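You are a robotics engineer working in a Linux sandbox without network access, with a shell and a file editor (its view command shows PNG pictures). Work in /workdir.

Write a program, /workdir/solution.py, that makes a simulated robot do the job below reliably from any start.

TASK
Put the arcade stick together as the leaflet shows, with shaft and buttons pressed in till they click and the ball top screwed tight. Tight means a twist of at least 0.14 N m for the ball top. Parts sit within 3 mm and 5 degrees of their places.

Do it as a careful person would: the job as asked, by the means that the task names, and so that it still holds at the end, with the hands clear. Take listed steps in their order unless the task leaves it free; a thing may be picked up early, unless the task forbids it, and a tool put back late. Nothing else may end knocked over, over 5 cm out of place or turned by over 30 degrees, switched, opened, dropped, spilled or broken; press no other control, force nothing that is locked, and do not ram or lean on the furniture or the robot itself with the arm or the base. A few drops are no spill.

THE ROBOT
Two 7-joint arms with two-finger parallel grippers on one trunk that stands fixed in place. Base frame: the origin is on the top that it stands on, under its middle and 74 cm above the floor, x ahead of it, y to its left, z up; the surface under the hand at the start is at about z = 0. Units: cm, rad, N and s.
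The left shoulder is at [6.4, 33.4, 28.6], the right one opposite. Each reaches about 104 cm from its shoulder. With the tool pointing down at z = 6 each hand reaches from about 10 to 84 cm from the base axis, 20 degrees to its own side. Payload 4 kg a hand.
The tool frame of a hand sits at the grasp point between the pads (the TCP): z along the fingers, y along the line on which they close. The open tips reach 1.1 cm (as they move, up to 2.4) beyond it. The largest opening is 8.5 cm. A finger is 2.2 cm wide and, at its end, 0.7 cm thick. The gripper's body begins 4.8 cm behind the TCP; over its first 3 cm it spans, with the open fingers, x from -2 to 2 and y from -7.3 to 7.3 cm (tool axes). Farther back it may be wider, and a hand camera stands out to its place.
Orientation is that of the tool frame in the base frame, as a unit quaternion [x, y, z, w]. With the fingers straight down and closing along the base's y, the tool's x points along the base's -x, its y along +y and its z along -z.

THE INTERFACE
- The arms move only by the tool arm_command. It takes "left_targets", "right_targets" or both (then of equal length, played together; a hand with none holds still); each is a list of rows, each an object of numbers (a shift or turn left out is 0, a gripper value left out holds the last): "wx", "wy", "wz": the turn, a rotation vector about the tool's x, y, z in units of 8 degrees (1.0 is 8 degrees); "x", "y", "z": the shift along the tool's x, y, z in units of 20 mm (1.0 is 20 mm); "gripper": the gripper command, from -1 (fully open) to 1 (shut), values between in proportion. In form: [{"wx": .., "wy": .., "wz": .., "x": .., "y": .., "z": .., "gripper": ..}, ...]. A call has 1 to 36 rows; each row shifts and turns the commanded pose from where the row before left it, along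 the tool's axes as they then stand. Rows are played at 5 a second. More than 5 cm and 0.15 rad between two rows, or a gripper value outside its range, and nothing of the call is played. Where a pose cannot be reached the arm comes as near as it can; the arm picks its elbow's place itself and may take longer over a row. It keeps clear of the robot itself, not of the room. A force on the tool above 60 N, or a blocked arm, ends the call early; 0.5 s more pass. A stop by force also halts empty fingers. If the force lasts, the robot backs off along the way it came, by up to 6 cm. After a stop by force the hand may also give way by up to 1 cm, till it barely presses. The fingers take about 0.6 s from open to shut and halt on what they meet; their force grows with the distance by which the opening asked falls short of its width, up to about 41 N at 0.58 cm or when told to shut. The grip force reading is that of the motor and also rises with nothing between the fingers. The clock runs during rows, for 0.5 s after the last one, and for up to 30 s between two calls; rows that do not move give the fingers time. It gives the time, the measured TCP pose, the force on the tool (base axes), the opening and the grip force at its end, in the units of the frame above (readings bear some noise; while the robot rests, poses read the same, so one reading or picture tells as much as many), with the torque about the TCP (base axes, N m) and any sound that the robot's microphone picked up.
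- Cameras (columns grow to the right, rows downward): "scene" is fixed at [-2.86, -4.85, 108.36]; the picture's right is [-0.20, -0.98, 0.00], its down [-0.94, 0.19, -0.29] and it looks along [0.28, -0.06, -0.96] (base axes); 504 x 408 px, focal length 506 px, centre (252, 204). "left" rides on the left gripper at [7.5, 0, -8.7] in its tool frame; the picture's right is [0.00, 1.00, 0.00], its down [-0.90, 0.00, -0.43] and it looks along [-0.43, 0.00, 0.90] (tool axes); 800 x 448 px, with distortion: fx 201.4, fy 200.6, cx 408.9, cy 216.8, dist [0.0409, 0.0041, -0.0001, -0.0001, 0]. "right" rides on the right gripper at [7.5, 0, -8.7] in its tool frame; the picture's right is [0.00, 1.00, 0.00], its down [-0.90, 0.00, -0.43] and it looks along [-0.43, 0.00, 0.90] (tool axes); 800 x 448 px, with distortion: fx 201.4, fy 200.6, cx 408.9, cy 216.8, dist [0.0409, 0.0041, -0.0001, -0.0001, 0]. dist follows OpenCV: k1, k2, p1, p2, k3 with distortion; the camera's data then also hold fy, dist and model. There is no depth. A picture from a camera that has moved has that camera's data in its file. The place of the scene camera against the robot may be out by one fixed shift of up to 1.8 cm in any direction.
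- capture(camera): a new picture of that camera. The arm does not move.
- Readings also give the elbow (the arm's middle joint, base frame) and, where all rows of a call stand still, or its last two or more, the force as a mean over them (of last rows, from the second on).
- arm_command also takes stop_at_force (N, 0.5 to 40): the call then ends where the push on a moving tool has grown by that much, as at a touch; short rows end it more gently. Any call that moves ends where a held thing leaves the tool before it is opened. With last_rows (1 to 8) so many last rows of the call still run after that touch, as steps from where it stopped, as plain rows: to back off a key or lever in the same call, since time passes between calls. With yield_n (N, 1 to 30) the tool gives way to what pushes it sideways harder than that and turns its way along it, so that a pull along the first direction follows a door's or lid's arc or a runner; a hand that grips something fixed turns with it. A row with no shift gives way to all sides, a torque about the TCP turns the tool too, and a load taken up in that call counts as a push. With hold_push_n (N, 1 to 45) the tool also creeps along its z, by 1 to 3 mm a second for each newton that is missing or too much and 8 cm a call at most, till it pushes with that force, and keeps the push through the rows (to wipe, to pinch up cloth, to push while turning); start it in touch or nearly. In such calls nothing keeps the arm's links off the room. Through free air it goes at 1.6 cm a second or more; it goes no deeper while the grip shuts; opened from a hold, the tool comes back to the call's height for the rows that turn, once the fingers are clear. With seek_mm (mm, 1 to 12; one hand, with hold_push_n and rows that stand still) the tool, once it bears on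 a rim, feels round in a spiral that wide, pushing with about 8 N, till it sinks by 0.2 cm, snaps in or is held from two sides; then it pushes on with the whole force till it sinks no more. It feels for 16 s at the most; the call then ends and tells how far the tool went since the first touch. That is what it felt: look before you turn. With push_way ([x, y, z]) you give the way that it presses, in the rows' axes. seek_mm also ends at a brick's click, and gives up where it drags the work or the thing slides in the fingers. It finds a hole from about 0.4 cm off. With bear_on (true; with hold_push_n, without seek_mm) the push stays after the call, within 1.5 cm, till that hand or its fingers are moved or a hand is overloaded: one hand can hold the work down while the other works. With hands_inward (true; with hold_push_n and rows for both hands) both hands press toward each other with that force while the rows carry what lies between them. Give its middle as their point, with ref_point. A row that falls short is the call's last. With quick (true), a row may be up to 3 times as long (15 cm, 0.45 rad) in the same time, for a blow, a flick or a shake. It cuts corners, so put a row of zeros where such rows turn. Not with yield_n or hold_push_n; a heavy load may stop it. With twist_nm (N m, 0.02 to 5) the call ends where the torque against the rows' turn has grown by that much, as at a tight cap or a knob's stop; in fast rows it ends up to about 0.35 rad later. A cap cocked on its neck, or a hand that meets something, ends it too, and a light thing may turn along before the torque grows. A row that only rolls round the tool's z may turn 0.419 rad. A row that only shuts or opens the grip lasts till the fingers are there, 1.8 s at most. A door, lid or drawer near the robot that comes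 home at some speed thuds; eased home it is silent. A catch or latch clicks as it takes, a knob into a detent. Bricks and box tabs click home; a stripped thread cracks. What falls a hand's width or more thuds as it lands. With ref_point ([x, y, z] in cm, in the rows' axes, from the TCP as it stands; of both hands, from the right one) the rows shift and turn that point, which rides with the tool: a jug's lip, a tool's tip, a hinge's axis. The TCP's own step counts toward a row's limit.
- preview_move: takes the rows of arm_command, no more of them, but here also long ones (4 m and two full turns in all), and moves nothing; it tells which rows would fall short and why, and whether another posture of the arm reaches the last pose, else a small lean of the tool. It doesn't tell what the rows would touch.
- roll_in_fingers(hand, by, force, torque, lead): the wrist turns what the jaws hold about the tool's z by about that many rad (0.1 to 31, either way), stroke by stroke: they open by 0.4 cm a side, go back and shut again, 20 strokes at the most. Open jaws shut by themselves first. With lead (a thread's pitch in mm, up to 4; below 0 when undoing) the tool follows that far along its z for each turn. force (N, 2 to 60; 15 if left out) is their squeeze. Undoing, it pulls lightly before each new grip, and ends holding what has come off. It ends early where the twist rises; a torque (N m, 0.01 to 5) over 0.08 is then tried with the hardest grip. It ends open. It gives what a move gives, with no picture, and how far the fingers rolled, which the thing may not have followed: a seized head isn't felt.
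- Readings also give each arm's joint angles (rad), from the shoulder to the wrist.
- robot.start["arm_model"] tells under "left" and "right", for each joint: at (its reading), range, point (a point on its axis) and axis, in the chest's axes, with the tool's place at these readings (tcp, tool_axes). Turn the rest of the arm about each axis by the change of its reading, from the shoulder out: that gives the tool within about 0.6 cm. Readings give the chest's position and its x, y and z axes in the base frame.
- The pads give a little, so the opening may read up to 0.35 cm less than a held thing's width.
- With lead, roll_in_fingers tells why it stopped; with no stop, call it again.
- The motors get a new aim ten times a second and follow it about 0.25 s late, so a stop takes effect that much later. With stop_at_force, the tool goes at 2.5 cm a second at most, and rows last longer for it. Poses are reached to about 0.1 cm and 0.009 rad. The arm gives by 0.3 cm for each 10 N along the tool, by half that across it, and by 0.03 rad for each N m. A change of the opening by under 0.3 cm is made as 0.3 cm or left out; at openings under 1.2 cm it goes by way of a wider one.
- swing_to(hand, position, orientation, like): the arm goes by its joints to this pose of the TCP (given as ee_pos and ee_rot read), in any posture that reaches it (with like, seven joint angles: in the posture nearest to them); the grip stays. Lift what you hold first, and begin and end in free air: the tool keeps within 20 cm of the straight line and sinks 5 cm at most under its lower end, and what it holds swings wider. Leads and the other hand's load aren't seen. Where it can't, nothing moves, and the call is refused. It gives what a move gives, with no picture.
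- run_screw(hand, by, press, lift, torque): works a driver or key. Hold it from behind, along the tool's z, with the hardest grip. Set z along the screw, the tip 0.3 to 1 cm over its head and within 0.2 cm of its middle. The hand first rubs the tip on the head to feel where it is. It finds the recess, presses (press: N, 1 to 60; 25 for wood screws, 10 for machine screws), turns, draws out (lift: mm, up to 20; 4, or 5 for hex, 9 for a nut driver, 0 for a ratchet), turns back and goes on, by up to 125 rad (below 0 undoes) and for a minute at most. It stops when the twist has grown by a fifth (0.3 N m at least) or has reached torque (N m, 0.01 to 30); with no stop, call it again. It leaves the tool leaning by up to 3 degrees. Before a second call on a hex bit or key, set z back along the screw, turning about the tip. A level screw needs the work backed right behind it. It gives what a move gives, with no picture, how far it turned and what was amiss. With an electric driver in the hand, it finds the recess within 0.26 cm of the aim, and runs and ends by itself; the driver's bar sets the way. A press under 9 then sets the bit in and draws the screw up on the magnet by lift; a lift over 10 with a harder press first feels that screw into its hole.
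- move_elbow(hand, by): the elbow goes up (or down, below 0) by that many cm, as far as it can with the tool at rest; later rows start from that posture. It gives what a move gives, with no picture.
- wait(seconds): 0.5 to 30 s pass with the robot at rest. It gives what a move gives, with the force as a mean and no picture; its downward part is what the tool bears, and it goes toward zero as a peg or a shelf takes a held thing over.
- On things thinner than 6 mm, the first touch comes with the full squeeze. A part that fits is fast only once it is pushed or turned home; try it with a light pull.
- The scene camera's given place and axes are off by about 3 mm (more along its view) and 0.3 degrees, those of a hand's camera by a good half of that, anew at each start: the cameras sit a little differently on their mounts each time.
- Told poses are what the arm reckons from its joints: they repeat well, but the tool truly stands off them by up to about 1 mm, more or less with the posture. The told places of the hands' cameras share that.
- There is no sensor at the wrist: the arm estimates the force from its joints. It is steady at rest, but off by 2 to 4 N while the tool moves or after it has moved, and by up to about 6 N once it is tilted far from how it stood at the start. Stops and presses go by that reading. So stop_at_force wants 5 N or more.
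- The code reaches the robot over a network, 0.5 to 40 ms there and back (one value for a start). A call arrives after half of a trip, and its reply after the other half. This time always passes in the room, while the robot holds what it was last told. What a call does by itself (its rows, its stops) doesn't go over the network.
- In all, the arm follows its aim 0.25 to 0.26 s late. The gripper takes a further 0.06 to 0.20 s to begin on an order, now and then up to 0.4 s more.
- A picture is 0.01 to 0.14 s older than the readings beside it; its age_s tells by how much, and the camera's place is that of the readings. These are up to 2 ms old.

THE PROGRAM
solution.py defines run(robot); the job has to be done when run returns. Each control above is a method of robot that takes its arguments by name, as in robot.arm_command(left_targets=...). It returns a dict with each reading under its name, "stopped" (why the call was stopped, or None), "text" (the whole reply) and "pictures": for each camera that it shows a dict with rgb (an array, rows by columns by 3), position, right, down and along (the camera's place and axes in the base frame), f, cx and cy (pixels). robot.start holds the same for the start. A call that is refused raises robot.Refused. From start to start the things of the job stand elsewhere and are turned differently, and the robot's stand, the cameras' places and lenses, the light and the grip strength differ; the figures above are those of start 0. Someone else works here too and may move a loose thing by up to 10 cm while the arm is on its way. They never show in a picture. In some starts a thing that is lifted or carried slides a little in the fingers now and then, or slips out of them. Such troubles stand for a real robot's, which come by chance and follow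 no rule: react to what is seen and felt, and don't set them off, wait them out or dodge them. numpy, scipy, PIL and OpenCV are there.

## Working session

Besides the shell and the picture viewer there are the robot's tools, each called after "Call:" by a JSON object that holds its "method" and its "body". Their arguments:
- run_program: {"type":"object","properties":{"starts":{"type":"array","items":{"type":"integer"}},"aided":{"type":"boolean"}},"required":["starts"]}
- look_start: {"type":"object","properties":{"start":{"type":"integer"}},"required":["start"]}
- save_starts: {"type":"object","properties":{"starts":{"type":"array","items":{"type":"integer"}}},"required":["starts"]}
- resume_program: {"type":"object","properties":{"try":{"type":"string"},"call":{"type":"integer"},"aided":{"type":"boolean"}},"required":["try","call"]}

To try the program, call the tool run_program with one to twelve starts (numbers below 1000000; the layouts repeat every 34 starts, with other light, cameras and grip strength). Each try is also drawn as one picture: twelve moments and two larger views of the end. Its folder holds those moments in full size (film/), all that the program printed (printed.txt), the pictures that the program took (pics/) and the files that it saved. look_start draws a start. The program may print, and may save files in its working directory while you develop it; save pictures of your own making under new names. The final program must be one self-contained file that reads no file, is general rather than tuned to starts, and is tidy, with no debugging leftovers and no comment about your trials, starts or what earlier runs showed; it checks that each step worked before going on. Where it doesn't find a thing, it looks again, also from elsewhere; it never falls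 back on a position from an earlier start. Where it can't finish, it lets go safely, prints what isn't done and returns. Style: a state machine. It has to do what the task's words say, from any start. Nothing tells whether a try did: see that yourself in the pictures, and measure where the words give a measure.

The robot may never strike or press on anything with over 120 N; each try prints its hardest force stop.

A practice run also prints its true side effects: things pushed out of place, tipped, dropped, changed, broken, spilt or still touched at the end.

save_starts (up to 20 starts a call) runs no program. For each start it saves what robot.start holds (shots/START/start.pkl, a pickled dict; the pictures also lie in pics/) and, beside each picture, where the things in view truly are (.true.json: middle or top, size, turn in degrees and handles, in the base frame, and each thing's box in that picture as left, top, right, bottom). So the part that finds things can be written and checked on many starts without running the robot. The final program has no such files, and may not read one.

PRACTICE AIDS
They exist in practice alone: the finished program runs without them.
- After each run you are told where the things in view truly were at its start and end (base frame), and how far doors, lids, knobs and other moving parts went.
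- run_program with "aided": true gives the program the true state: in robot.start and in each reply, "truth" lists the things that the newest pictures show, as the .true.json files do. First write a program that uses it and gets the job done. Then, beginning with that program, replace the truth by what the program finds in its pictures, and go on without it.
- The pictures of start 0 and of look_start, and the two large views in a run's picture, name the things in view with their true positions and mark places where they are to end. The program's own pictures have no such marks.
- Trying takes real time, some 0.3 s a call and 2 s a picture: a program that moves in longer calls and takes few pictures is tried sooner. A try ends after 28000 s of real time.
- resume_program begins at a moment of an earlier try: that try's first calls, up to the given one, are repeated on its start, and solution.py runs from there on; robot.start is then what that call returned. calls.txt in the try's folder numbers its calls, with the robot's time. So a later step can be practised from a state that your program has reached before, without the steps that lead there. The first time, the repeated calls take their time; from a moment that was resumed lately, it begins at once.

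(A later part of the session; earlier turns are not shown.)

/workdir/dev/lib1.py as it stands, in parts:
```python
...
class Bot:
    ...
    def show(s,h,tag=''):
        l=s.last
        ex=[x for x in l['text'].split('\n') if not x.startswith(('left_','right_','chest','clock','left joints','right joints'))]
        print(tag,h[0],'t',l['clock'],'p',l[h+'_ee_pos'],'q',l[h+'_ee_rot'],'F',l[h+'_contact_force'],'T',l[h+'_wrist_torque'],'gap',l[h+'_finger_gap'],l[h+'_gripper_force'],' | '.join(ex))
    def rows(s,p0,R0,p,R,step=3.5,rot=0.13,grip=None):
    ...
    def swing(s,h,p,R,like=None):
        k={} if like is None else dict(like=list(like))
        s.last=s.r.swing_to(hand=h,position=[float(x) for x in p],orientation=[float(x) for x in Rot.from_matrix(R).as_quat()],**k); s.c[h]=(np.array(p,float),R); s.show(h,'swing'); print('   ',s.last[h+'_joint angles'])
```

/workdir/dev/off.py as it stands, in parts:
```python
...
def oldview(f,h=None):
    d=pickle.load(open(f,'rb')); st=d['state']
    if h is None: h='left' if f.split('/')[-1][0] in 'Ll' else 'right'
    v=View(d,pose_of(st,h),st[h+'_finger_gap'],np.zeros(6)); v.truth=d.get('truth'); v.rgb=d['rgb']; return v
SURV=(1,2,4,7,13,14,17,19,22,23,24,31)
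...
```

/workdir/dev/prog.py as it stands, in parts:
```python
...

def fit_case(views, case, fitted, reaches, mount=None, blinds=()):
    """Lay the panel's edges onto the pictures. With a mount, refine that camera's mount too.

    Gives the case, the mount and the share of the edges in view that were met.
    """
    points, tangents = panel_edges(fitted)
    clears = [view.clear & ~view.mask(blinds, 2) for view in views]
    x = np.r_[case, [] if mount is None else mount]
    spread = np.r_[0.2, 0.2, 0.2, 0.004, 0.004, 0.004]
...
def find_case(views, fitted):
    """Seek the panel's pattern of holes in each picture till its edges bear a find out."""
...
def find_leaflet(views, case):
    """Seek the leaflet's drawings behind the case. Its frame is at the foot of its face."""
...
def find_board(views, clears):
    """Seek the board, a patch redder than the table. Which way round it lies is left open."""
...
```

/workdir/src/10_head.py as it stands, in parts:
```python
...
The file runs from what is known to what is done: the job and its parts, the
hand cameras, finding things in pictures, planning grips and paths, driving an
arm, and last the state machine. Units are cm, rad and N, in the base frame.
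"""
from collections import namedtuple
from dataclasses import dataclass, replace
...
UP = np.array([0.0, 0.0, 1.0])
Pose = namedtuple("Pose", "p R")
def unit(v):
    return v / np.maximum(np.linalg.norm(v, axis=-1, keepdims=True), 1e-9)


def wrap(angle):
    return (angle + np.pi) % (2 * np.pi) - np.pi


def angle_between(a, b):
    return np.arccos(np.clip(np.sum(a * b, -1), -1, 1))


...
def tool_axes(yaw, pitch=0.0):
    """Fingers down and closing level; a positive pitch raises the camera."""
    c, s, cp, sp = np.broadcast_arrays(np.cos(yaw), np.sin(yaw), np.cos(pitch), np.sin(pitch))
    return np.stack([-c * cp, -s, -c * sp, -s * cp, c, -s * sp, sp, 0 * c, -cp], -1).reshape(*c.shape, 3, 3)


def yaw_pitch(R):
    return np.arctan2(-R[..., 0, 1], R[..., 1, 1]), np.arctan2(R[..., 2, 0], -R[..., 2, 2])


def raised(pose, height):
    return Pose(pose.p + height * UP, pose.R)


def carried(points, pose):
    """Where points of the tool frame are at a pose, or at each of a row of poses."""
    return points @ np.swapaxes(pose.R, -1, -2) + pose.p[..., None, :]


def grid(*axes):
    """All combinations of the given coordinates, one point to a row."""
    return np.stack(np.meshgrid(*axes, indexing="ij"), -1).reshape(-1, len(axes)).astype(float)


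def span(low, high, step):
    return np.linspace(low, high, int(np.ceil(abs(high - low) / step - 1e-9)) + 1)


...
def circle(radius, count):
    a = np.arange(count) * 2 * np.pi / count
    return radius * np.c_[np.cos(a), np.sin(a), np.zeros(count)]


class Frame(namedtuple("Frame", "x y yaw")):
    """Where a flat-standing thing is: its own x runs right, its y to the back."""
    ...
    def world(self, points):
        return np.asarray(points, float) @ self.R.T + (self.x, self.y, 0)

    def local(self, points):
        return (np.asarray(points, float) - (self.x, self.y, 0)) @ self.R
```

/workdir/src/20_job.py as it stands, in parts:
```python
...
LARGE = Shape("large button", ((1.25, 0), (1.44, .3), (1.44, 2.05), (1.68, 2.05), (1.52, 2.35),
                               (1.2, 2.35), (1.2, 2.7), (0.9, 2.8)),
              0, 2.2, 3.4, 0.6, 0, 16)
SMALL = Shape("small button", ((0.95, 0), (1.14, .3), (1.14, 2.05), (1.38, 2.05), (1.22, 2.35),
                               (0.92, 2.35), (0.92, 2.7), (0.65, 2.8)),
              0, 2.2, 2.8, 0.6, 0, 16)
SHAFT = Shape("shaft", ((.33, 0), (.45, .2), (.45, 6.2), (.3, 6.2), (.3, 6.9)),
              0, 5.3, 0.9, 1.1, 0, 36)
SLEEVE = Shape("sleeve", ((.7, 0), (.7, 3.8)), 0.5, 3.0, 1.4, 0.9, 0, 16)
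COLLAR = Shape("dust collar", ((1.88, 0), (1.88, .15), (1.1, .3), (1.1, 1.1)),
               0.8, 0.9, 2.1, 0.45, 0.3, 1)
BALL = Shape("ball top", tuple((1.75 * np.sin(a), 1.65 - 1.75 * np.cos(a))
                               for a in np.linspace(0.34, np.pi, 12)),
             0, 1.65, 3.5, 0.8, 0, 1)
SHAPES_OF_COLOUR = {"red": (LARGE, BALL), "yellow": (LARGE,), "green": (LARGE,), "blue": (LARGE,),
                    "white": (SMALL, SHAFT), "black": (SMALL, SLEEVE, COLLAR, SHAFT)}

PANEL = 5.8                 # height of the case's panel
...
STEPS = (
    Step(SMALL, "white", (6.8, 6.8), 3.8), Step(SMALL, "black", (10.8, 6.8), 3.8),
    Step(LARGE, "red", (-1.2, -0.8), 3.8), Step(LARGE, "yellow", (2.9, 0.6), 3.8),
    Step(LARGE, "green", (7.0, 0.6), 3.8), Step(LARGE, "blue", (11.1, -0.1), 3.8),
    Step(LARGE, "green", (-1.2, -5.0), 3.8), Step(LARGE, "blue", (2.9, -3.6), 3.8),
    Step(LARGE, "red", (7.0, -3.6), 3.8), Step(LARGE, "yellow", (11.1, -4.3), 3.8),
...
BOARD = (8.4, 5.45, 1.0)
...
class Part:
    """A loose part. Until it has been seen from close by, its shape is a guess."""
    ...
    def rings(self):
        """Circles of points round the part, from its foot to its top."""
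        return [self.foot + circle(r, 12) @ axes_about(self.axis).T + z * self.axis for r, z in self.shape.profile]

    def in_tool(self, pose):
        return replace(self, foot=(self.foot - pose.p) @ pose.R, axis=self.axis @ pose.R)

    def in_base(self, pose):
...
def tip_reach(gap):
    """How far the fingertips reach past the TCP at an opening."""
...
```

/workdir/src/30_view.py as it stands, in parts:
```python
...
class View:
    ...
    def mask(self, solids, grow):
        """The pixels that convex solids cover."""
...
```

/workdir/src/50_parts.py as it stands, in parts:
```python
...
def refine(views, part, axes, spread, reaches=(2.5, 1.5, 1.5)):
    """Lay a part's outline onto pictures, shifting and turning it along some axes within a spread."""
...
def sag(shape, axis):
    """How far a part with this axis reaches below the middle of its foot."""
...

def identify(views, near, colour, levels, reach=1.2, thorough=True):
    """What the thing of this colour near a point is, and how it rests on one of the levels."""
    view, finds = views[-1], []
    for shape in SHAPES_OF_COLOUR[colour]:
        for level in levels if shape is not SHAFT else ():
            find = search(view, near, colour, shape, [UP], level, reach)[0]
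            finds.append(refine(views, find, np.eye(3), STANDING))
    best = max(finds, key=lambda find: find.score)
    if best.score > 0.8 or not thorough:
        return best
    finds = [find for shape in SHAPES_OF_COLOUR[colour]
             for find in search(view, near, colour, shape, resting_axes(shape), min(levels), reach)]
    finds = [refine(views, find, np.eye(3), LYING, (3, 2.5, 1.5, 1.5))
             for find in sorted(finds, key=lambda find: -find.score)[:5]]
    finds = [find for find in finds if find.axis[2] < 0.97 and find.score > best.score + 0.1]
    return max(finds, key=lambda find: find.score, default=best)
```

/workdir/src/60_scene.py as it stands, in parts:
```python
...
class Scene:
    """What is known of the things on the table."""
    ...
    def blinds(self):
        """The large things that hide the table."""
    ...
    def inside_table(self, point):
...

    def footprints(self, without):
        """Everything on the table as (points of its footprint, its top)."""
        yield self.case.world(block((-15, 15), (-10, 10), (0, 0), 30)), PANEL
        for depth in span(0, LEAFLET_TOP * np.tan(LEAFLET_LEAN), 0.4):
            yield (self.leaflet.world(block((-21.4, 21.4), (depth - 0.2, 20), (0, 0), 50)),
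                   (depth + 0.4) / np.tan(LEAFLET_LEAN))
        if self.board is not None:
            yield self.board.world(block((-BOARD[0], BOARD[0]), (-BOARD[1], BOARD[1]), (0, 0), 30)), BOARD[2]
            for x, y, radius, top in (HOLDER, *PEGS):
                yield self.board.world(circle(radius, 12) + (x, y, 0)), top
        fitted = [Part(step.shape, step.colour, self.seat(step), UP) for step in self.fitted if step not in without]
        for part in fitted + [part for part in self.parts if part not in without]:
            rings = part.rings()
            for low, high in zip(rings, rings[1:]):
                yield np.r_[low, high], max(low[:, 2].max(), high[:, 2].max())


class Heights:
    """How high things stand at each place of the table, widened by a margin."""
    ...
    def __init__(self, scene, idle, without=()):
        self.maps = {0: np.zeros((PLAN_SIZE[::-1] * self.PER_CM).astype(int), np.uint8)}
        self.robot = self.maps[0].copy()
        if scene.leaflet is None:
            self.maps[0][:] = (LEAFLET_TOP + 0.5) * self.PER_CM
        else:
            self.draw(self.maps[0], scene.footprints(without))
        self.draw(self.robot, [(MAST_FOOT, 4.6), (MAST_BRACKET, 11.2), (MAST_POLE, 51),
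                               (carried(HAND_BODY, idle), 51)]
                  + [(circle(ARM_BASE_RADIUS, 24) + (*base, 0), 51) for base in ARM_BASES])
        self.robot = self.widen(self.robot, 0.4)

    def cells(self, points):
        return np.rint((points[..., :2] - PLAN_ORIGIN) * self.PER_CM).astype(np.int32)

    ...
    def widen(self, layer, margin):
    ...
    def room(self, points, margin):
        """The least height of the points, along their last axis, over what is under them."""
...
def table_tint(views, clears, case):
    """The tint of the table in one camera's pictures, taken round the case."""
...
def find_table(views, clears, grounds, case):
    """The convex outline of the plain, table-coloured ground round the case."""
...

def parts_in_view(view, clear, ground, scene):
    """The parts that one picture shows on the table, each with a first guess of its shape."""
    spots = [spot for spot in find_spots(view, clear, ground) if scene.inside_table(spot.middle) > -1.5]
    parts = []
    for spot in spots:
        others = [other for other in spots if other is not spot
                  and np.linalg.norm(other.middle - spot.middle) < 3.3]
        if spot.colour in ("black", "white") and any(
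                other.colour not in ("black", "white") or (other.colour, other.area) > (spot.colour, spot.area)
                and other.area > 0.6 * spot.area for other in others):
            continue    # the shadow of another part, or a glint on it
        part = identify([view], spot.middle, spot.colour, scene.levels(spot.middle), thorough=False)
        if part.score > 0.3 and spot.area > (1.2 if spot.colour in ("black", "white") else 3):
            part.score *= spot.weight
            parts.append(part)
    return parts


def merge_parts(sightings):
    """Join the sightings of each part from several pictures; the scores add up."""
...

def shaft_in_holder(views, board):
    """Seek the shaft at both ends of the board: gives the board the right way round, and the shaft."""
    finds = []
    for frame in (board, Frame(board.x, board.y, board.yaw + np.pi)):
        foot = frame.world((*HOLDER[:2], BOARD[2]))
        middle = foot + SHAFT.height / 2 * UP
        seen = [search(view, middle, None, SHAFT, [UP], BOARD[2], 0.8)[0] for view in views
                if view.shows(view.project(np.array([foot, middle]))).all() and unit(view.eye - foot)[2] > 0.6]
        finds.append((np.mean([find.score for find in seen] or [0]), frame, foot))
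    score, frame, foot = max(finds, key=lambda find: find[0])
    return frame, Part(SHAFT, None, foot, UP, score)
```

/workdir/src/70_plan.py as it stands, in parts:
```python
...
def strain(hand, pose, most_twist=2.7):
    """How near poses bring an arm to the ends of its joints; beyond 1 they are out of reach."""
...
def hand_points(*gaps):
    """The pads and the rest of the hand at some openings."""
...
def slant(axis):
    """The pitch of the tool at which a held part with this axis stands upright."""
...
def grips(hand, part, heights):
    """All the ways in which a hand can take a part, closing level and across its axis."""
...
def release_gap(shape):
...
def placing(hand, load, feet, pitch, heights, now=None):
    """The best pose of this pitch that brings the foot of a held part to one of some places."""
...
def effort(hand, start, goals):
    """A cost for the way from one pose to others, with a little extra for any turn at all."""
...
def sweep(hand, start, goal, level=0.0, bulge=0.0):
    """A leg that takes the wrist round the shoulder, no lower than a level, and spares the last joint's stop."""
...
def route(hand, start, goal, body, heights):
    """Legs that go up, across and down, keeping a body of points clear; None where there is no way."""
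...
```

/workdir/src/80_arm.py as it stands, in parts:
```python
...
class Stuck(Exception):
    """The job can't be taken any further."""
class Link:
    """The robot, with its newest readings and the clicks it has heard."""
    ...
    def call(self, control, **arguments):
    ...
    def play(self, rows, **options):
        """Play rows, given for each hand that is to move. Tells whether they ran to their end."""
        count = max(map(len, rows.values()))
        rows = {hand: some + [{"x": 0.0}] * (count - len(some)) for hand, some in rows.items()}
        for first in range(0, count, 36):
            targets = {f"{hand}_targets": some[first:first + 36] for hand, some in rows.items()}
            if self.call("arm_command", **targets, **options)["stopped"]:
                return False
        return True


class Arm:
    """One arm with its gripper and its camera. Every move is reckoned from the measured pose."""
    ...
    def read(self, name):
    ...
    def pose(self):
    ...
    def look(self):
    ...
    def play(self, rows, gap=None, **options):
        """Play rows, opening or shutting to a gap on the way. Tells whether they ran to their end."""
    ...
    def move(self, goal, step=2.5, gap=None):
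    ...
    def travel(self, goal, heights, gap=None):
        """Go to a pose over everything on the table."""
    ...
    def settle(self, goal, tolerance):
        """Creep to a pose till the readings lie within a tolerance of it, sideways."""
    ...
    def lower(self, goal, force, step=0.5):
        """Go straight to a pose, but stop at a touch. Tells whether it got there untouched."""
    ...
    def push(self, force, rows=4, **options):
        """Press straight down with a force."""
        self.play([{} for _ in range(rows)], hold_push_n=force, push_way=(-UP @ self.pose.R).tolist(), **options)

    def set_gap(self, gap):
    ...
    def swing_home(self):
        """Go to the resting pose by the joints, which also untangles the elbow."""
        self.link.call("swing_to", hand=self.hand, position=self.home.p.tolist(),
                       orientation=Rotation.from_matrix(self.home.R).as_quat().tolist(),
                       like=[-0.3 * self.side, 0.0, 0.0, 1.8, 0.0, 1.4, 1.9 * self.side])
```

```bash
cd /workdir; sed -i 's/like=\[-0.3 \* self.side, 0.0, 0.0, 1.8, 0.0, 1.4, 1.9 \* self.side\]/like=[-0.3 * self.side, -0.1, 0.0, 1.8, 0.0, 1.4, 1.9]/' src/80_arm.py
python - <<'E'
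s=open('src/60_scene.py').read()
s=s.replace('''        self.robot = self.widen(self.robot, 0.4)
''','''        self.robot = self.widen(self.robot, 0.4)
        # Anyone may move the case, so paths stay above it wherever it is.
        self.loose = max([PANEL] + [step.foot + step.shape.height for step in scene.fitted if step not in without])
''')
s=s.replace('''    def footprints(self, without):''','''    def free_spots(self, heights):
        """Places on the bare table where a part can be set down, the roomiest kind that there is."""
        spots = np.array([spot for spot in grid(span(10, 60, 2.5), span(-60, 60, 2.5), [0])
                          if self.inside_table(spot) > 7 and self.leaflet.local(spot)[1] < -5])
        for radius in (6, 4.5, 3):
            disc = np.concatenate([circle(r, 16) for r in span(0, radius, 1.5)]) + 0.1 * UP
            free = heights.room(spots[:, None] + disc, 1.0) > 0
            if free.sum() >= 12:
                break
        return spots[free]

    def survey(self, views):
        """Find everything anew in pictures from high up, given as a list for each camera."""
        every = [view for some in views for view in some]
        self.case = find_case(every, self.fitted) or self.case
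        if self.case is not None and self.leaflet is None:
            self.leaflet = find_leaflet(every, self.case)
        if self.leaflet is None:
            return None
        clears = [[view.clear & ~view.mask(self.blinds(), 2) for view in some] for some in views]
        tints_of = [table_tint(some, clear, self.case) for some, clear in zip(views, clears)]
        clears, grounds = sum(clears, []), [tint for some, tint in zip(views, tints_of) for _ in some]
        self.table = find_table(every, clears, grounds, self.case)
        board, shafts = find_board(every, clears), []
        if board is not None:
            self.board, shaft = shaft_in_holder(every, board)
            shafts = [shaft] * (not any(step.shape is SHAFT for step in self.fitted))
        parts = merge_parts([part for seen in zip(every, clears, grounds) for part in parts_in_view(*seen, self)])
        self.parts = [part for part in parts if part.score > 0.4] + shafts
        return tints_of

    def footprints(self, without):''')
s=s.replace('''def shaft_in_holder(views, board):''','''def shaft_in_holder(views, board):''')
open('src/60_scene.py','w').write(s)

s=open('src/50_parts.py').read()
s=s.replace('''def identify(views, near, colour, levels, reach=1.2, thorough=True):
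    """What the thing of this colour near a point is, and how it rests on one of the levels."""
    view, finds = views[-1], []
    for shape in SHAPES_OF_COLOUR[colour]:
        for level in levels if shape is not SHAFT else ():
''','''def identify(views, near, colour, levels, reach=1.2, thorough=True):
    """What the thing of this colour near a point is, and how it rests on one of the levels."""
    view, finds = views[-1], []
    for shape in SHAPES_OF_COLOUR[colour]:
        for level in levels if shape is not SHAFT or colour is None else ():
''')
s=s.replace('''    if best.score > 0.8 or not thorough:''','''    if best.score > 0.8 or not thorough or colour is None:''')
s+='''def find_load(view, load):
    """How a held part sits in the fingers, given how it sat before; both in the tool frame."""
    part = refine([view], load.in_base(view.tool), view.tool.R, np.array([0.3, 0.15, 0.08, 0.005, 0.02, 1e-4]),
                  (5, 3, 2, 1.5))
    return part.in_tool(view.tool)


'''
open('src/50_parts.py','w').write(s)
s=open('src/20_job.py').read()
s=s.replace('''"black": (SMALL, SLEEVE, COLLAR, SHAFT)}''','''"black": (SMALL, SLEEVE, COLLAR, SHAFT), None: (SHAFT,)}''')
open('src/20_job.py','w').write(s)
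E
cat > src/90_machine.py <<'E'
# --------------------------------------------------------- the state machine

SURVEY_HEIGHT = 34.0
# Rounds of poses to look from, as (x, y, yaw in degrees) of the left and of the right hand.
SURVEYS = (
    (((32, 42, 90), (32, -42, -90)), ((34, 12, 90), (48, -42, -90)),
     ((48, 36, 90), (34, -14, -90)), ((16, 17, 60), (16, -20, -60))),
    (((24, 46, 150), (24, -50, -150)), ((46, 6, 100), (46, -52, -150)),
     ((50, 46, 140), (46, -16, -100)), ((22, 12, 130), (22, -16, -130))))


class State(Enum):
    """Each state is carried out by the method of its name, which gives the next one."""
    START = auto()
    SURVEY = auto()
    CHOOSE = auto()
    INSPECT = auto()
    AIM = auto()
    GRASP = auto()
    SET_DOWN = auto()
    CARRY = auto()
    ALIGN = auto()
    INSERT = auto()
    PRESS = auto()
    SCREW = auto()
    RECOVER = auto()
    FINISH = auto()
    GIVE_UP = auto()
    DONE = auto()


class Assembly:
    """Takes the leaflet's steps one by one."""

    def __init__(self, robot):
        self.link = Link(robot)
        self.arms = {hand: Arm(self.link, hand) for hand in SHOULDERS}
        self.scene = Scene()
        self.arm = self.arms["left"]    # the arm at work; the other one rests
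        self.part = None                # the part that is being fetched
        self.views = []                 # pictures of it
        self.grip = None
        self.aim_at = None              # the pose that takes the held part into its place
        self.visits = Counter()         # of each state, within the present step

    def run(self):
        state = State.START
        while state is not State.DONE:
            state = self.enter(state)

    def enter(self, state):
        self.visits[state] += 1
        try:
            if self.visits[state] > (6 if state is State.SURVEY else 14):
                raise Stuck(f"too many tries to {state.name.lower()}")
            return getattr(self, state.name.lower())()
        except (Dropped, Blocked):
            return State.RECOVER
        except (Stuck, self.link.robot.Refused) as reason:
            print(f"Stopping: {reason}")
            return State.DONE if state is State.GIVE_UP else State.GIVE_UP

    # ---- helpers

    @property
    def step(self):
        return STEPS[len(self.scene.fitted)]

    def heights(self, hand=None, without=()):
        """The obstacles for a hand, with the other one at rest."""
        idle = "right" if (hand or self.arm.hand) == "left" else "left"
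        return Heights(self.scene, self.arms[idle].home, without)

    def go_home(self, arm):
        if np.linalg.norm(arm.pose.p - arm.home.p) > 1:
            arm.travel(arm.home, self.heights(arm.hand))

    def work_with(self, hand):
        """Rest the other arm, and see to it that this one's camera is calibrated."""
        self.arm = self.arms[hand]
        for arm in self.arms.values():
            if arm is not self.arm:
                self.go_home(arm)
        if not self.arm.calibrated:
            self.calibrate()

    def calibrate(self):
        """Learn how the camera sits on the hand, from pictures of the panel at three turns of the wrist."""
        arm, scene, heights, views = self.arm, self.scene, self.heights(), []
        middle = scene.case.world((3, 0, 0))
        bearing = np.arctan2(*(middle - SHOULDERS[arm.hand])[1::-1])
        for twist, z in ((-2.0, 21), (-0.9, 14), (0.3, 18)):
            arm.travel(Pose(middle + z * UP, tool_axes(bearing + np.pi + twist * arm.side)), heights, 8.5)
            views.append(arm.look())
        case, _, met = fit_case(views, scene.case, scene.fitted, (10, 6, 3))
        if met < 0.3:
            case = find_case(views, scene.fitted) or case
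        case, mount, met = fit_case(views, case, scene.fitted, (4, 2.5, 1.5), arm.mount)
        if met > 0.6:
            scene.case, arm.mount, arm.calibrated = case, mount, True

    def entry(self, step):
        """Where the foot of a step's part is when it has been put in."""
        seat = self.scene.seat(step)
        seat[2] = {SHAFT: 4.4, SLEEVE: PANEL + 0.1, COLLAR: PANEL + 0.1, BALL: 10.1}.get(step.shape, PANEL - 0.6)
        return seat

    def mouth(self, step):
        """The height at which the foot of a step's part meets what it goes into or onto."""
        return PANEL if step.shape in (LARGE, SMALL, SHAFT) else 10.55

    def plan_entry(self, hand, load, heights, now=None):
        """The pose that puts a held part in, or None if it sits too much askew for that."""
        pitch = slant(load.axis)
        if abs(pitch) > np.radians(load.shape.slant + (0 if now is None else 6)):
            return None
        found = placing(hand, load, [self.entry(self.step)], pitch, heights, now)
        return found if np.isfinite(found.cost) else None

    def plan_grip(self, part, hands):
        """The best grip from which a part can be put in; failing that, one from which it can be set down anew."""
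        options = []
        for hand in hands:
            heights, now = self.heights(hand, [part]), self.arms[hand].pose
            entries = {}
            for grip in sorted(grips(hand, part, heights), key=lambda grip: grip.cost)[:150]:
                load = part.in_tool(grip.pose)
                key = tuple(np.round(np.r_[load.foot, load.axis], 2))
                if key not in entries:
                    entries[key] = self.plan_entry(hand, load, heights)
                askew = abs(slant(load.axis))
                after = entries[key].cost if entries[key] else 9 + 2 * askew + 8 * (askew > PITCHES[-2])
                cost = grip.cost + after + effort(hand, now, grip.pose) + 0.8 * (hand != self.arm.hand)
                options.append(grip._replace(cost=cost))
        return min(options, key=lambda grip: grip.cost, default=None)

    def note_new_parts(self, view):
        """Add the parts that a picture shows where none was known."""
        clear = view.clear & ~view.mask(self.scene.blinds(), 2)
        known = self.scene.parts
        known += [part for part in parts_in_view(view, clear, self.arm.ground, self.scene, known) if part.score > 0.4]

    def look_at_part(self):
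        """Take another picture of the part. Tells whether it is still there."""
        view, guess = self.arm.look(), self.part
        self.views = self.views[-1:] + [view]
        self.scene.parts.remove(guess)
        levels = [BOARD[2]] if guess.shape is SHAFT else self.scene.levels(guess.middle)
        self.part = identify(self.views, guess.middle, guess.colour, levels, 1.5 if len(self.views) == 1 else 0.6)
        self.part.sure = self.part.score > 0.4
        if self.part.sure:
            self.scene.parts.append(self.part)
        if len(self.views) == 1 or not self.part.sure:
            self.note_new_parts(view)
        return self.part.sure and self.part.shape is self.step.shape

    def let_go(self):
        """Open, and go straight up till the tips are over the part."""
        part, self.arm.load = self.arm.load.in_base(self.arm.pose), None
        self.arm.set_gap(release_gap(part.shape))
        self.arm.move(raised(self.arm.pose, part.shape.height - part.shape.grip + part.shape.bite + 0.8))
        return part

    def step_done(self):
        self.scene.fitted.append(self.step)
        self.visits.clear()
        return State.CHOOSE if len(self.scene.fitted) < len(STEPS) else State.FINISH

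    # ---- states

    def start(self):
        for arm in self.arms.values():
            arm.move(raised(arm.pose, max(SURVEY_HEIGHT - arm.pose.p[2], 0)), 4.0)
            arm.swing_home()
        return State.SURVEY

    def survey(self):
        """Look over the whole table with both hands."""
        arms, views = list(self.arms.values()), ([], [])
        for arm in arms:
            self.go_home(arm)
        self.surveys = getattr(self, "surveys", -1) + 1
        for places in SURVEYS[self.surveys % len(SURVEYS)]:
            rows = {}
            for arm, (x, y, yaw) in zip(arms, places):
                goal = Pose(np.array([x, y, SURVEY_HEIGHT]), tool_axes(np.radians(yaw)))
                rows[arm.hand] = [{"gripper": -1.0}] + arm.rows([sweep(arm.hand, arm.pose, goal)], 4.5)
            self.link.play(rows)
            for arm, some in zip(arms, views):
                some.append(arm.look())
        self.link.play({arm.hand: arm.rows([sweep(arm.hand, arm.pose, arm.home)], 4.5) for arm in arms})
        grounds = self.scene.survey(views)
        if grounds is None:
            return State.SURVEY
        for arm, ground in zip(arms, grounds):
            arm.ground = ground
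        return State.CHOOSE

    def choose(self):
        """Pick out a part that may be the one for this step, and a hand that can take it."""
        step = self.step
        parts = [part for part in self.scene.parts
                 if part.shape is step.shape is SHAFT
                 or part.colour == step.colour and (part.shape is step.shape or not part.sure)]
        for part in sorted(parts, key=lambda part: (part.shape is not step.shape, part.score < 0.5)):
            part.shape = step.shape
            self.grip = self.plan_grip(part, SHOULDERS)
            if self.grip is not None:
                self.part, self.views = part, []
                self.work_with(self.grip.hand)
                return State.INSPECT
        return State.SURVEY

    def inspect(self):
        """Look at the part from above."""
        self.arm.travel(raised(self.grip.pose, LOOK_HEIGHT), self.heights(), self.grip.opening)
        if not self.look_at_part():
            return State.CHOOSE
        self.grip = self.plan_grip(self.part, [self.arm.hand])
        return State.CHOOSE if self.grip is None else State.AIM

    def aim(self):
        """Come down till the tips are just over the part, and look again."""
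        shape, before = self.part.shape, self.part
        over = max(ring[:, 2].max() for ring in before.rings()) + 1.5
        lowest = carried(hand_points(self.grip.opening)[0], self.grip.pose)[:, 2].min()
        self.arm.travel(raised(self.grip.pose, max(over, 4.5) - lowest), self.heights(), self.grip.opening)
        if not self.look_at_part():
            return State.CHOOSE
        last, self.grip = self.grip, self.plan_grip(self.part, [self.arm.hand])
        if self.grip is None:
            return State.CHOOSE
        turned = Rotation.from_matrix(last.pose.R.T @ self.grip.pose.R).magnitude()
        return State.GRASP if turned < 0.2 and np.linalg.norm(last.pose.p - self.grip.pose.p) < 1.5 else State.AIM

    def grasp(self):
        arm, goal, shape = self.arm, self.grip.pose, self.part.shape
        arm.move(raised(goal, arm.pose.p[2] - goal.p[2]), gap=self.grip.opening)
        if not arm.lower(goal, 8):
            raise Blocked
        arm.settle(goal, 0.15)
        arm.set_gap(0)
        if abs(arm.gap - shape.width) > 0.35:
            arm.set_gap(self.grip.opening)
            raise Blocked
        load = self.part.in_tool(arm.pose)
        arm.load = replace(load, foot=load.foot * (1, 0, 1), axis=unit(load.axis * (1, 0, 1)))
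        self.scene.parts.remove(self.part)
        if shape is SHAFT:
            arm.lower(raised(arm.pose, 2.2), 15)
        return State.CARRY

    def set_down(self):
        """Stand the part on a free place, as upright as the hand can, to take it anew."""
        arm, heights = self.arm, self.heights()
        spots = self.scene.free_spots(heights)
        spots = spots[np.argsort(np.abs(np.linalg.norm(spots[:, :2] - SHOULDERS[arm.hand][:2], axis=1) - 38)
                                 + 0.3 * np.linalg.norm(spots - arm.pose.p, axis=1))[:25]]
        wanted = slant(arm.load.axis)
        for pitch in sorted(np.r_[PITCHES, np.clip(wanted, PITCHES[0], PITCHES[-1])], key=lambda p: abs(wrap(p - wanted))):
            lift = sag(arm.load.shape, tool_axes(0, pitch) @ arm.load.axis)
            found = placing(arm.hand, arm.load, spots + lift * UP, pitch, heights, arm.pose)
            if np.isfinite(found.cost):
                break
        else:
            raise Stuck("there is no place to set the part down")
        arm.travel(raised(found.pose, 1.5), heights)
        arm.lower(raised(found.pose, -0.05), 6, 0.3)
        self.scene.parts.insert(0, replace(self.let_go(), sure=False, score=1.0))
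        return State.CHOOSE

    def carry(self):
        """Bring the part to just over its place."""
        heights = self.heights()
        found = self.plan_entry(self.arm.hand, self.arm.load, heights, self.arm.pose)
        if found is None:
            return State.SET_DOWN
        self.aim_at = found.pose
        over = max(self.mouth(self.step), heights.loose) + 1.6
        self.arm.travel(raised(found.pose, over - self.entry(self.step)[2]), heights)
        return State.ALIGN

    def align(self):
        """See how the part sits in the fingers and where the case is, and line the two up."""
        arm, scene = self.arm, self.scene
        view = arm.look()
        arm.load = find_load(view, arm.load)
        held = [np.concatenate(arm.load.in_base(view.tool).rings())]
        case, _, met = fit_case([view], scene.case, scene.fitted, (5, 3, 2, 1.5), blinds=held)
        if met < 0.4:
            arm.move(raised(arm.pose, 12))
            scene.case = find_case([arm.look()], scene.fitted) or scene.case
            return State.CARRY
        scene.case = case
        R = tool_axes(yaw_pitch(self.aim_at.R)[0], slant(arm.load.axis))
        last, self.aim_at = self.aim_at, Pose(self.entry(self.step) - R @ arm.load.foot, R)
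        if np.linalg.norm(self.aim_at.p - last.p) > 0.8 or angle_between(R[:, 2], last.R[:, 2]) > 0.06:
            return State.CARRY
        return State.INSERT

    def insert(self):
        arm, step = self.arm, self.step
        above = raised(self.aim_at, self.mouth(step) + 0.5 - self.entry(step)[2])
        arm.move(above, 0.6)
        arm.settle(above, 0.05)
        if not arm.lower(self.aim_at, 7, 0.25) and arm.pose.p[2] > self.aim_at.p[2] + 0.35:
            if step.shape in (LARGE, SMALL, BALL):
                arm.move(raised(above, 1.5))
                return State.ALIGN
            arm.push(10, seek_mm=3)
            if arm.pose.p[2] > self.aim_at.p[2] + 0.35 and not arm.lower(raised(arm.pose, self.aim_at.p[2] - arm.pose.p[2]), 10, 0.25):
                arm.move(raised(above, 1.5))
                return State.ALIGN
        if step.shape is BALL:
            return State.SCREW
        if step.shape in (SLEEVE, COLLAR):
            self.let_go()
            return self.step_done()
        return State.PRESS

    def press(self):
        """Push the part home till it clicks: the shaft in the grip, a button with the shut fingertips."""
        arm, step, clicks = self.arm, self.step, self.link.clicks
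        if step.shape is SHAFT:
            arm.push(25)
        self.let_go()
        if self.link.clicks == clicks:
            R = arm.pose.R
            top = self.scene.seat(step) + step.shape.height * UP
            edge = np.array([-1.1 * np.clip(R[2, 0] * 20, -1, 1), 0, tip_reach(0)])
            touch = Pose(top - R @ edge, R)
            arm.move(raised(touch, 1.6), gap=0)
            arm.lower(raised(touch, 0.1), 8)
            for force in (25, 35, 45):
                arm.push(force)
                if self.link.clicks > clicks:
                    break
            arm.move(raised(touch, 1.5))
        if self.link.clicks == clicks:
            raise Stuck(f"the {step.shape.name} does not click home")
        return self.step_done()

    def screw(self):
        """Turn the ball top on till it stays tight under a second try."""
        arm, tight = self.arm, 0
        arm.load = None
        for _ in range(8):
            reply = self.link.call("roll_in_fingers", hand=arm.hand, by=20, force=20, torque=0.35, lead=1.0)
            tight = tight + 1 if "torque" in str(reply["stopped"]) else 0
            if tight == 2:
                arm.set_gap(5.5)
                arm.move(raised(arm.pose, 5))
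                return self.step_done()
        raise Stuck("the ball top does not get tight")

    def recover(self):
        """After a slip or an unforeseen touch, go straight up and take the step up again."""
        arm = self.arm
        if arm.load is not None and arm.gap < 0.45 * arm.load.shape.width:
            arm.load = None
            self.link.call("wait", seconds=1.5)
            arm.move(raised(arm.pose, 6))
            return State.SURVEY
        arm.move(raised(arm.pose, max(16 - arm.pose.p[2], 3)))
        return State.CHOOSE if arm.load is None else State.CARRY

    def finish(self):
        for arm in self.arms.values():
            self.go_home(arm)
        print("The arcade stick is put together.")
        return State.DONE

    def give_up(self):
        """Set down what is held, take the hands away and say what is left to do."""
        print("Not done:", ", ".join(f"{step.colour or 'metal'} {step.shape.name}" for step in STEPS[len(self.scene.fitted):]))
        try:
            if self.arm.load is not None:
                self.set_down()
            for arm in self.arms.values():
                self.go_home(arm)
        except (Dropped, Blocked):
            pass
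        return State.DONE


def run(robot):
    Assembly(robot).run()
E
python - <<'E'
s=open('src/10_head.py').read()
s=s.replace("from collections import namedtuple","from collections import Counter, namedtuple"); open('src/10_head.py','w').write(s)
s=open('src/60_scene.py').read()
s=s.replace('''def parts_in_view(view, clear, ground, scene):
    """The parts that one picture shows on the table, each with a first guess of its shape."""''','''def parts_in_view(view, clear, ground, scene, known=()):
    """The parts, beyond some known ones, that one picture shows on the table; their shapes are first guesses."""''')
s=s.replace('''    for spot in spots:
        others =''','''    for spot in spots:
        if any(np.linalg.norm((part.middle - spot.middle)[:2]) < 2.6 for part in known):
            continue
        others =''')
open('src/60_scene.py','w').write(s)
E
cat > dev/wrap.py <<'E'
# ---- development wrapper
import pickle, time, traceback, base64, io
np.set_printoptions(precision=2, suppress=True, linewidth=200)
RESUME = None
STOP_AFTER = 99
class Proxy:
    def __init__(s, robot):
        s.r = robot; s.start = robot.start; s.Refused = robot.Refused; s.n = 0; s.log = open('log.txt', 'w', buffering=1)
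        s.truth = robot.start.get('truth'); s.metas = []; s.A = None; s.state = ''; s.clock = robot.start.get('clock', 0)
    def say(s, *a): print(*a, file=s.log)
    def __getattr__(s, name):
        def f(**k):
            try: r = getattr(s.r, name)(**k)
            except s.Refused as e: s.say('  REFUSED', name, e); raise
            s.n += 1
            if r.get('truth') is not None and name == 'capture': s.truth = r['truth']
            if name == 'capture':
                arm = s.A.arms[k['camera']]; p = r['pictures'][k['camera']]
                s.metas.append(dict(n=s.n, state=s.state, hand=arm.hand, tool=tuple(arm.pose), gap=arm.gap, mount=arm.mount.copy(), truth=r.get('truth'),
                    cam={a: b for a, b in p.items() if a != 'rgb'}, load=pk(arm.load), part=pk(s.A.part), fitted=len(s.A.scene.fitted), case=s.A.scene.case and tuple(s.A.scene.case), ground=arm.ground,
                    board=s.A.scene.board and tuple(s.A.scene.board)))
                s.say('  %d capture %s' % (s.n, arm.hand)); return r
            s.clock = r.get('clock', s.clock)
            hs = [h for h in ('left', 'right') if h + '_targets' in k or k.get('hand') == h] or [s.A.arm.hand]
            ex = [x for x in r['text'].split('\n') if x and not x.startswith(('left_', 'right_', 'chest', 'clock', 'left joints', 'right joints', 'truth'))]
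            o = {a: b for a, b in k.items() if not a.endswith('targets') and a not in ('hand', 'position', 'orientation', 'like', 'push_way')}
            for h in hs:
                R = Rotation.from_quat(r[h + '_ee_rot']).as_matrix(); y, p = np.degrees(yaw_pitch(R))
                s.say('  %d %.1f %s %s n%d p%s y%.1f/%.1f/%.1f F%s g%.2f q%s' % (s.n, s.clock, name[:4], h[0], len(k.get(h + '_targets', ())), np.array(r[h + '_ee_pos']), y, p, np.degrees(R[2, 1]),
                      np.round(r[h + '_contact_force']).astype(int), r[h + '_finger_gap'], np.round(r[h + '_joint angles'], 1)), o or '', ' | '.join(ex)[:330])
            return r
        return f
def pk(p): return None if p is None else (p.shape.name, p.colour, p.foot.copy(), p.axis.copy(), float(p.score), p.sure)
SH = {s.name: s for s in (LARGE, SMALL, SHAFT, SLEEVE, COLLAR, BALL)}
def unpk(t): return None if t is None else Part(SH[t[0]], *t[1:])
def snapshot(A, state):
    sc = A.scene
    return dict(state=state.name, case=sc.case and tuple(sc.case), leaflet=sc.leaflet and tuple(sc.leaflet), board=sc.board and tuple(sc.board), table=sc.table, parts=[pk(p) for p in sc.parts], fitted=len(sc.fitted),
        arms={h: (a.mount, a.calibrated, a.ground, pk(a.load)) for h, a in A.arms.items()}, hand=A.arm.hand, part=pk(A.part), part_i=sc.parts.index(A.part) if A.part in sc.parts else None,
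        grip=A.grip and (A.grip.cost, A.grip.hand, tuple(A.grip.pose), A.grip.opening), aim_at=A.aim_at and tuple(A.aim_at))
def restore(A, d):
    sc = A.scene
    sc.case, sc.leaflet, sc.board = (d[k] and Frame(*d[k]) for k in ('case', 'leaflet', 'board')); sc.table = d['table']; sc.parts = [unpk(p) for p in d['parts']]; sc.fitted = list(STEPS[:d['fitted']])
    for h, (m, c, g, l) in d['arms'].items(): a = A.arms[h]; a.mount, a.calibrated, a.ground, a.load = m, c, g, unpk(l)
    A.arm = A.arms[d['hand']]; A.part = sc.parts[d['part_i']] if d['part_i'] is not None else unpk(d['part'])
    A.grip = d['grip'] and Grip(d['grip'][0], d['grip'][1], Pose(*d['grip'][2]), d['grip'][3]); A.aim_at = d['aim_at'] and Pose(*d['aim_at'])
    return State[d['state']]
def near_truth(px, part):
    T = [t for t in px.truth or () if part.shape.name.split()[-1] in t['name'] or np.linalg.norm(np.subtract(t['centre'], part.middle)) < 1.5]
    if not T: return ''
    t = min(T, key=lambda t: np.linalg.norm(np.subtract(t['centre'], part.middle)))
    return '~ %s err%s tilt %s' % (t['name'], part.middle - t['centre'], t['tilt'])
def show(p): return '%s %s mid%s ax%s s%.2f' % (p.colour, p.shape.name, p.middle, p.axis, p.score)
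def run(robot):
    px = Proxy(robot); A = px.A = Assembly(px); state = State.START; snaps = {}; t0 = time.time(); trail = []
    if RESUME: d = pickle.loads(base64.b64decode(RESUME)); state = restore(A, d); px.n = d['n']
    G = globals()
    def spy(name, fmt):
        f = G[name]
        def g(*a, **k):
            t = time.process_time(); r = f(*a, **k); m = fmt(r, a, k)
            if m: px.say('    %s: %s (%.2fs)' % (name, m, time.process_time() - t))
            return r
        G[name] = g
    def case_err(c):
        T = [t for t in px.truth or () if 'case' in t['name']]
        return '%s %.2f' % (np.array(c[:2]), np.degrees(c[2])) + (' true %s %s' % (T[0]['centre'][:2], T[0]['yaw']) if T else '')
    spy('identify', lambda r, a, k: k.get('thorough', True) and show(r) + near_truth(px, r))
    spy('find_load', lambda r, a, k: 'foot %s->%s slant %.1f->%.1f s%.2f %s' % (a[1].foot, r.foot, np.degrees(slant(a[1].axis)), np.degrees(slant(r.axis)), r.score, near_truth(px, r.in_base(a[0].tool))))
    spy('fit_case', lambda r, a, k: '%s met %.2f %s' % (case_err(r[0]), r[2], '' if r[1] is None else np.r_[r[1][:3], np.degrees(r[1][3:])]))
    try:
        while state is not State.DONE and len(A.scene.fitted) < STOP_AFTER:
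            px.state = state.name; snaps[px.n] = dict(snapshot(A, state), n=px.n); k = len(A.scene.fitted)
            px.say('%s step %d call %d t=%.0f' % (state.name, k, px.n, px.clock))
            if state.name in ('RECOVER', 'SET_DOWN', 'GIVE_UP', 'SURVEY') or A.visits[state] >= 1 + A.visits[State.SET_DOWN]: trail.append('%d%s' % (k, state.name[:4].lower()))
            old = state; state = A.enter(state)
            if old is State.SURVEY: px.say('    parts:', '; '.join('%s %s %s %.1f' % (p.colour, p.shape.name, p.middle[:2].round(), p.score) for p in A.scene.parts))
            if old.name in ('CHOOSE', 'INSPECT', 'AIM') and A.grip: px.say('    grip %s cost %.1f p%s yp%s open %.1f' % (A.grip.hand, A.grip.cost, A.grip.pose.p, np.degrees(yaw_pitch(A.grip.pose.R)).round(), A.grip.opening))
            if old is State.ALIGN: px.say('    aim', A.aim_at.p)
    except Exception: tb = traceback.format_exc(); px.say(tb); print(tb[-700:])
    print('fitted', len(A.scene.fitted), 'sim %.0f real %.0f' % (px.clock, time.time() - t0), ' '.join(trail))
    pickle.dump((px.metas, snaps), open('meta.pkl', 'wb'))
E
cat > dev/t6.py <<'E'
from off import *
class FakeRobot:
    Refused=type('R',(Exception,),{})
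    def __init__(s):
        s.start={}
        for h,sg in(('left',1),('right',-1)):
            s.start[h+'_ee_pos']=[32,42*sg,34]; s.start[h+'_ee_rot']=Rotation.from_matrix(tool_axes(sg*np.pi/2)).as_quat(); s.start[h+'_finger_gap']=8.5
for r in SURV:
    A=Assembly(FakeRobot()); V=survey(r); t0=time.time(); A.scene.survey((V[1::2],V[0::2])); S=A.scene; out=[]
    t1=time.time()
    for st in STEPS:
        ps=[p for p in S.parts if p.shape is st.shape is SHAFT or p.colour==st.colour and p.shape is st.shape] or [p for p in S.parts if p.colour==st.colour]
        p=ps[0]; p.shape=st.shape; g=A.plan_grip(p,SHOULDERS)
        if g is None: out.append('NONE%s'%p.middle[:2].round())
        else:
            load=p.in_tool(g.pose); H=A.heights(g.hand,[p]); e=A.plan_entry(g.hand,load,H)
            body=np.concatenate(hand_points(g.opening)); r1=route(g.hand,A.arms[g.hand].home,raised(g.pose,10),body,H)
            tag=''
            if r1 is None: tag+='!r1'
            else:
                sx=strain(g.hand,r1[1](span(0,1,.02))).max(); tag+='s%.2f'%sx if sx>1.05 else ''
            if e:
                r2=route(g.hand,g.pose,raised(e.pose,3),body,H)
                if r2 is None: tag+='!r2'
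                else:
                    P2=r2[1](span(0,1,.02)); sx=strain(g.hand,P2).max(); tag+='S%.2f'%sx if sx>1.05 else ''; tag+='z%d'%P2.p[:,2].max() if P2.p[:,2].max()>17 else ''
            out.append('%s(%d,%d)%s%.0f%s%s'%(g.hand[0],*p.middle[:2],'p%d:'%np.degrees(yaw_pitch(g.pose.R)[1]).round() if abs(g.pose.R[2,0])>.01 else '',g.cost,'' if e else '*',tag)); A.arm=A.arms[g.hand]
        S.parts.remove(p); S.fitted.append(st)
    print(r,'%.1f/%.1f'%(t1-t0,time.time()-t1),' '.join(out))
E
cd dev; python t6.py
```

```text
1 2.9/2.3 l(12,-2)p5:2 r(25,16)2 r(35,-45)1 r(46,-33)p-5:2 r(25,-47)p-15:2 r(52,-33)p5:2 l(15,-37)p20:14*!r1 r(44,-49)p-5:2 r(32,15)2 r(25,-36)p-15:3 l(40,22)2 l(46,13)10* l(50,21)10* l(17,-13)1
2 2.0/2.2 l(58,29)p-10:2z30 r(4,13)2 r(34,-42)2 r(12,6)2 r(27,-42)p-15:2 r(13,-36)p-40:14* r(42,-19)2 r(42,-3)p-5:3 r(10,15)2 l(25,-26)3 l(36,34)1 l(44,40)4 l(35,26)12* l(31,-21)2
4 1.9/2.1 r(18,41)p15:5!r1!r2 r(14,1)3 r(4,9)2 r(44,-27)1 r(40,-36)1 r(33,-27)p-10:2 r(43,-10)2 r(35,-19)p-5:2 l(7,-14)2 l(16,-27)2 l(34,39)1 r(19,20)p10:7 l(46,27)6 l(3,-20)2
7 3.0/2.2 l(10,-13)2 r(19,19)2 l(12,-24)p-5:4 r(27,-39)p-15:3 r(50,-33)1 r(37,-26)2 r(47,-13)2 r(51,-22)2 r(5,14)2 r(43,-18)2 r(1,21)2 r(2,8)p-5:5 NONE[-6. 19.] r(38,-48)1
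13 2.1/2.2 l(16,0)p5:2 l(49,29)1 l(10,-19)2 r(29,-35)p-15:3 r(40,-25)1 r(29,-25)p-15:2 r(47,-2)2 r(54,-30)p5:2 r(38,-40)1 r(47,-24)p-5:2 l(37,30)2 l(46,3)5 r(14,17)11* l(27,38)p-10:13*
14 3.1/2.2 l(15,-2)p5:2 r(23,5)p-5:3 l(14,-25)3 r(40,-46)2 r(44,-34)2 r(50,-46)1 r(25,-43)p-15:2 r(8,-45)p-30:14* r(32,-35)p-15:3 r(22,-53)p-15:3 r(37,21)2 r(29,12)10* r(29,23)5 r(49,12)1
17 3.0/2.0 l(32,8)2 r(11,23)p5:4 l(6,-22)p-10:3 r(30,-44)p-15:3 r(23,-35)p-15:4 r(13,-37)p-40:14* r(38,-58)p-5:2 r(0,-42)p-35:15* r(35,-34)p-15:4 r(41,-51)p-15:4z19 r(24,20)2 r(38,-18)p-10:7 NONE[16.  9.] r(35,14)1
19 2.9/2.2 r(22,4)p-5:3 r(18,19)2 r(31,-40)p-10:2 r(41,-41)1 l(14,-22)3 l(20,-38)p15:4!r1!r2 r(16,-55)p-15:3 r(45,-59)1 r(47,-35)2 r(31,-52)p-15:2 l(42,20)2 l(47,-6)5 l(31,31)p5:12* l(30,10)2
22 2.7/1.9 l(8,-3)p15:3 l(38,18)p-5:2 r(12,-50)p-15:4 r(41,-31)1 r(25,-38)p-15:3 r(32,-32)p-15:2 l(19,-30)p5:4 l(-2,-24)2!r1 l(35,-22)p5:2 l(28,-23)p10:3 l(30,30)2 r(5,22)p-15:8 r(37,-1)11* r(-1,19)2
23 2.2/2.2 l(29,20)p5:2 l(11,5)p5:3 l(7,-21)p5:2 l(15,-15)2 r(39,-42)2 r(32,-23)p-10:2 r(39,-26)1 r(55,-31)p-15:3z22 r(18,-43)p-15:4 l(24,-22)3 l(41,30)1 l(33,36)4 l(57,28)5 r(23,20)2
24 2.9/2.0 r(13,16)p-5:3 r(40,20)2 r(42,-4)p-10:3 r(24,-29)p-15:5 l(20,-39)p15:5!r1!r2 r(50,-37)p-5:2 r(33,-32)p-10:2 r(15,-50)p-15:4 r(4,-42)p-35:15* r(29,-45)p-15:3 l(31,29)2 r(14,9)p-10:6 r(7,7)p-5:12* l(14,-19)2
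31 3.2/2.3 l(60,9)p-15:4z24 r(28,22)3 r(47,-7)p5:2 r(48,-30)p-5:2 r(35,-37)p-10:2 r(39,-44)2 r(48,-17)p-5:3 r(14,-41)p-30:14* r(32,-45)p-15:2 r(24,-40)p-15:3 l(40,22)2 l(40,5)p5:4 r(22,9)11* r(51,-52)1
```

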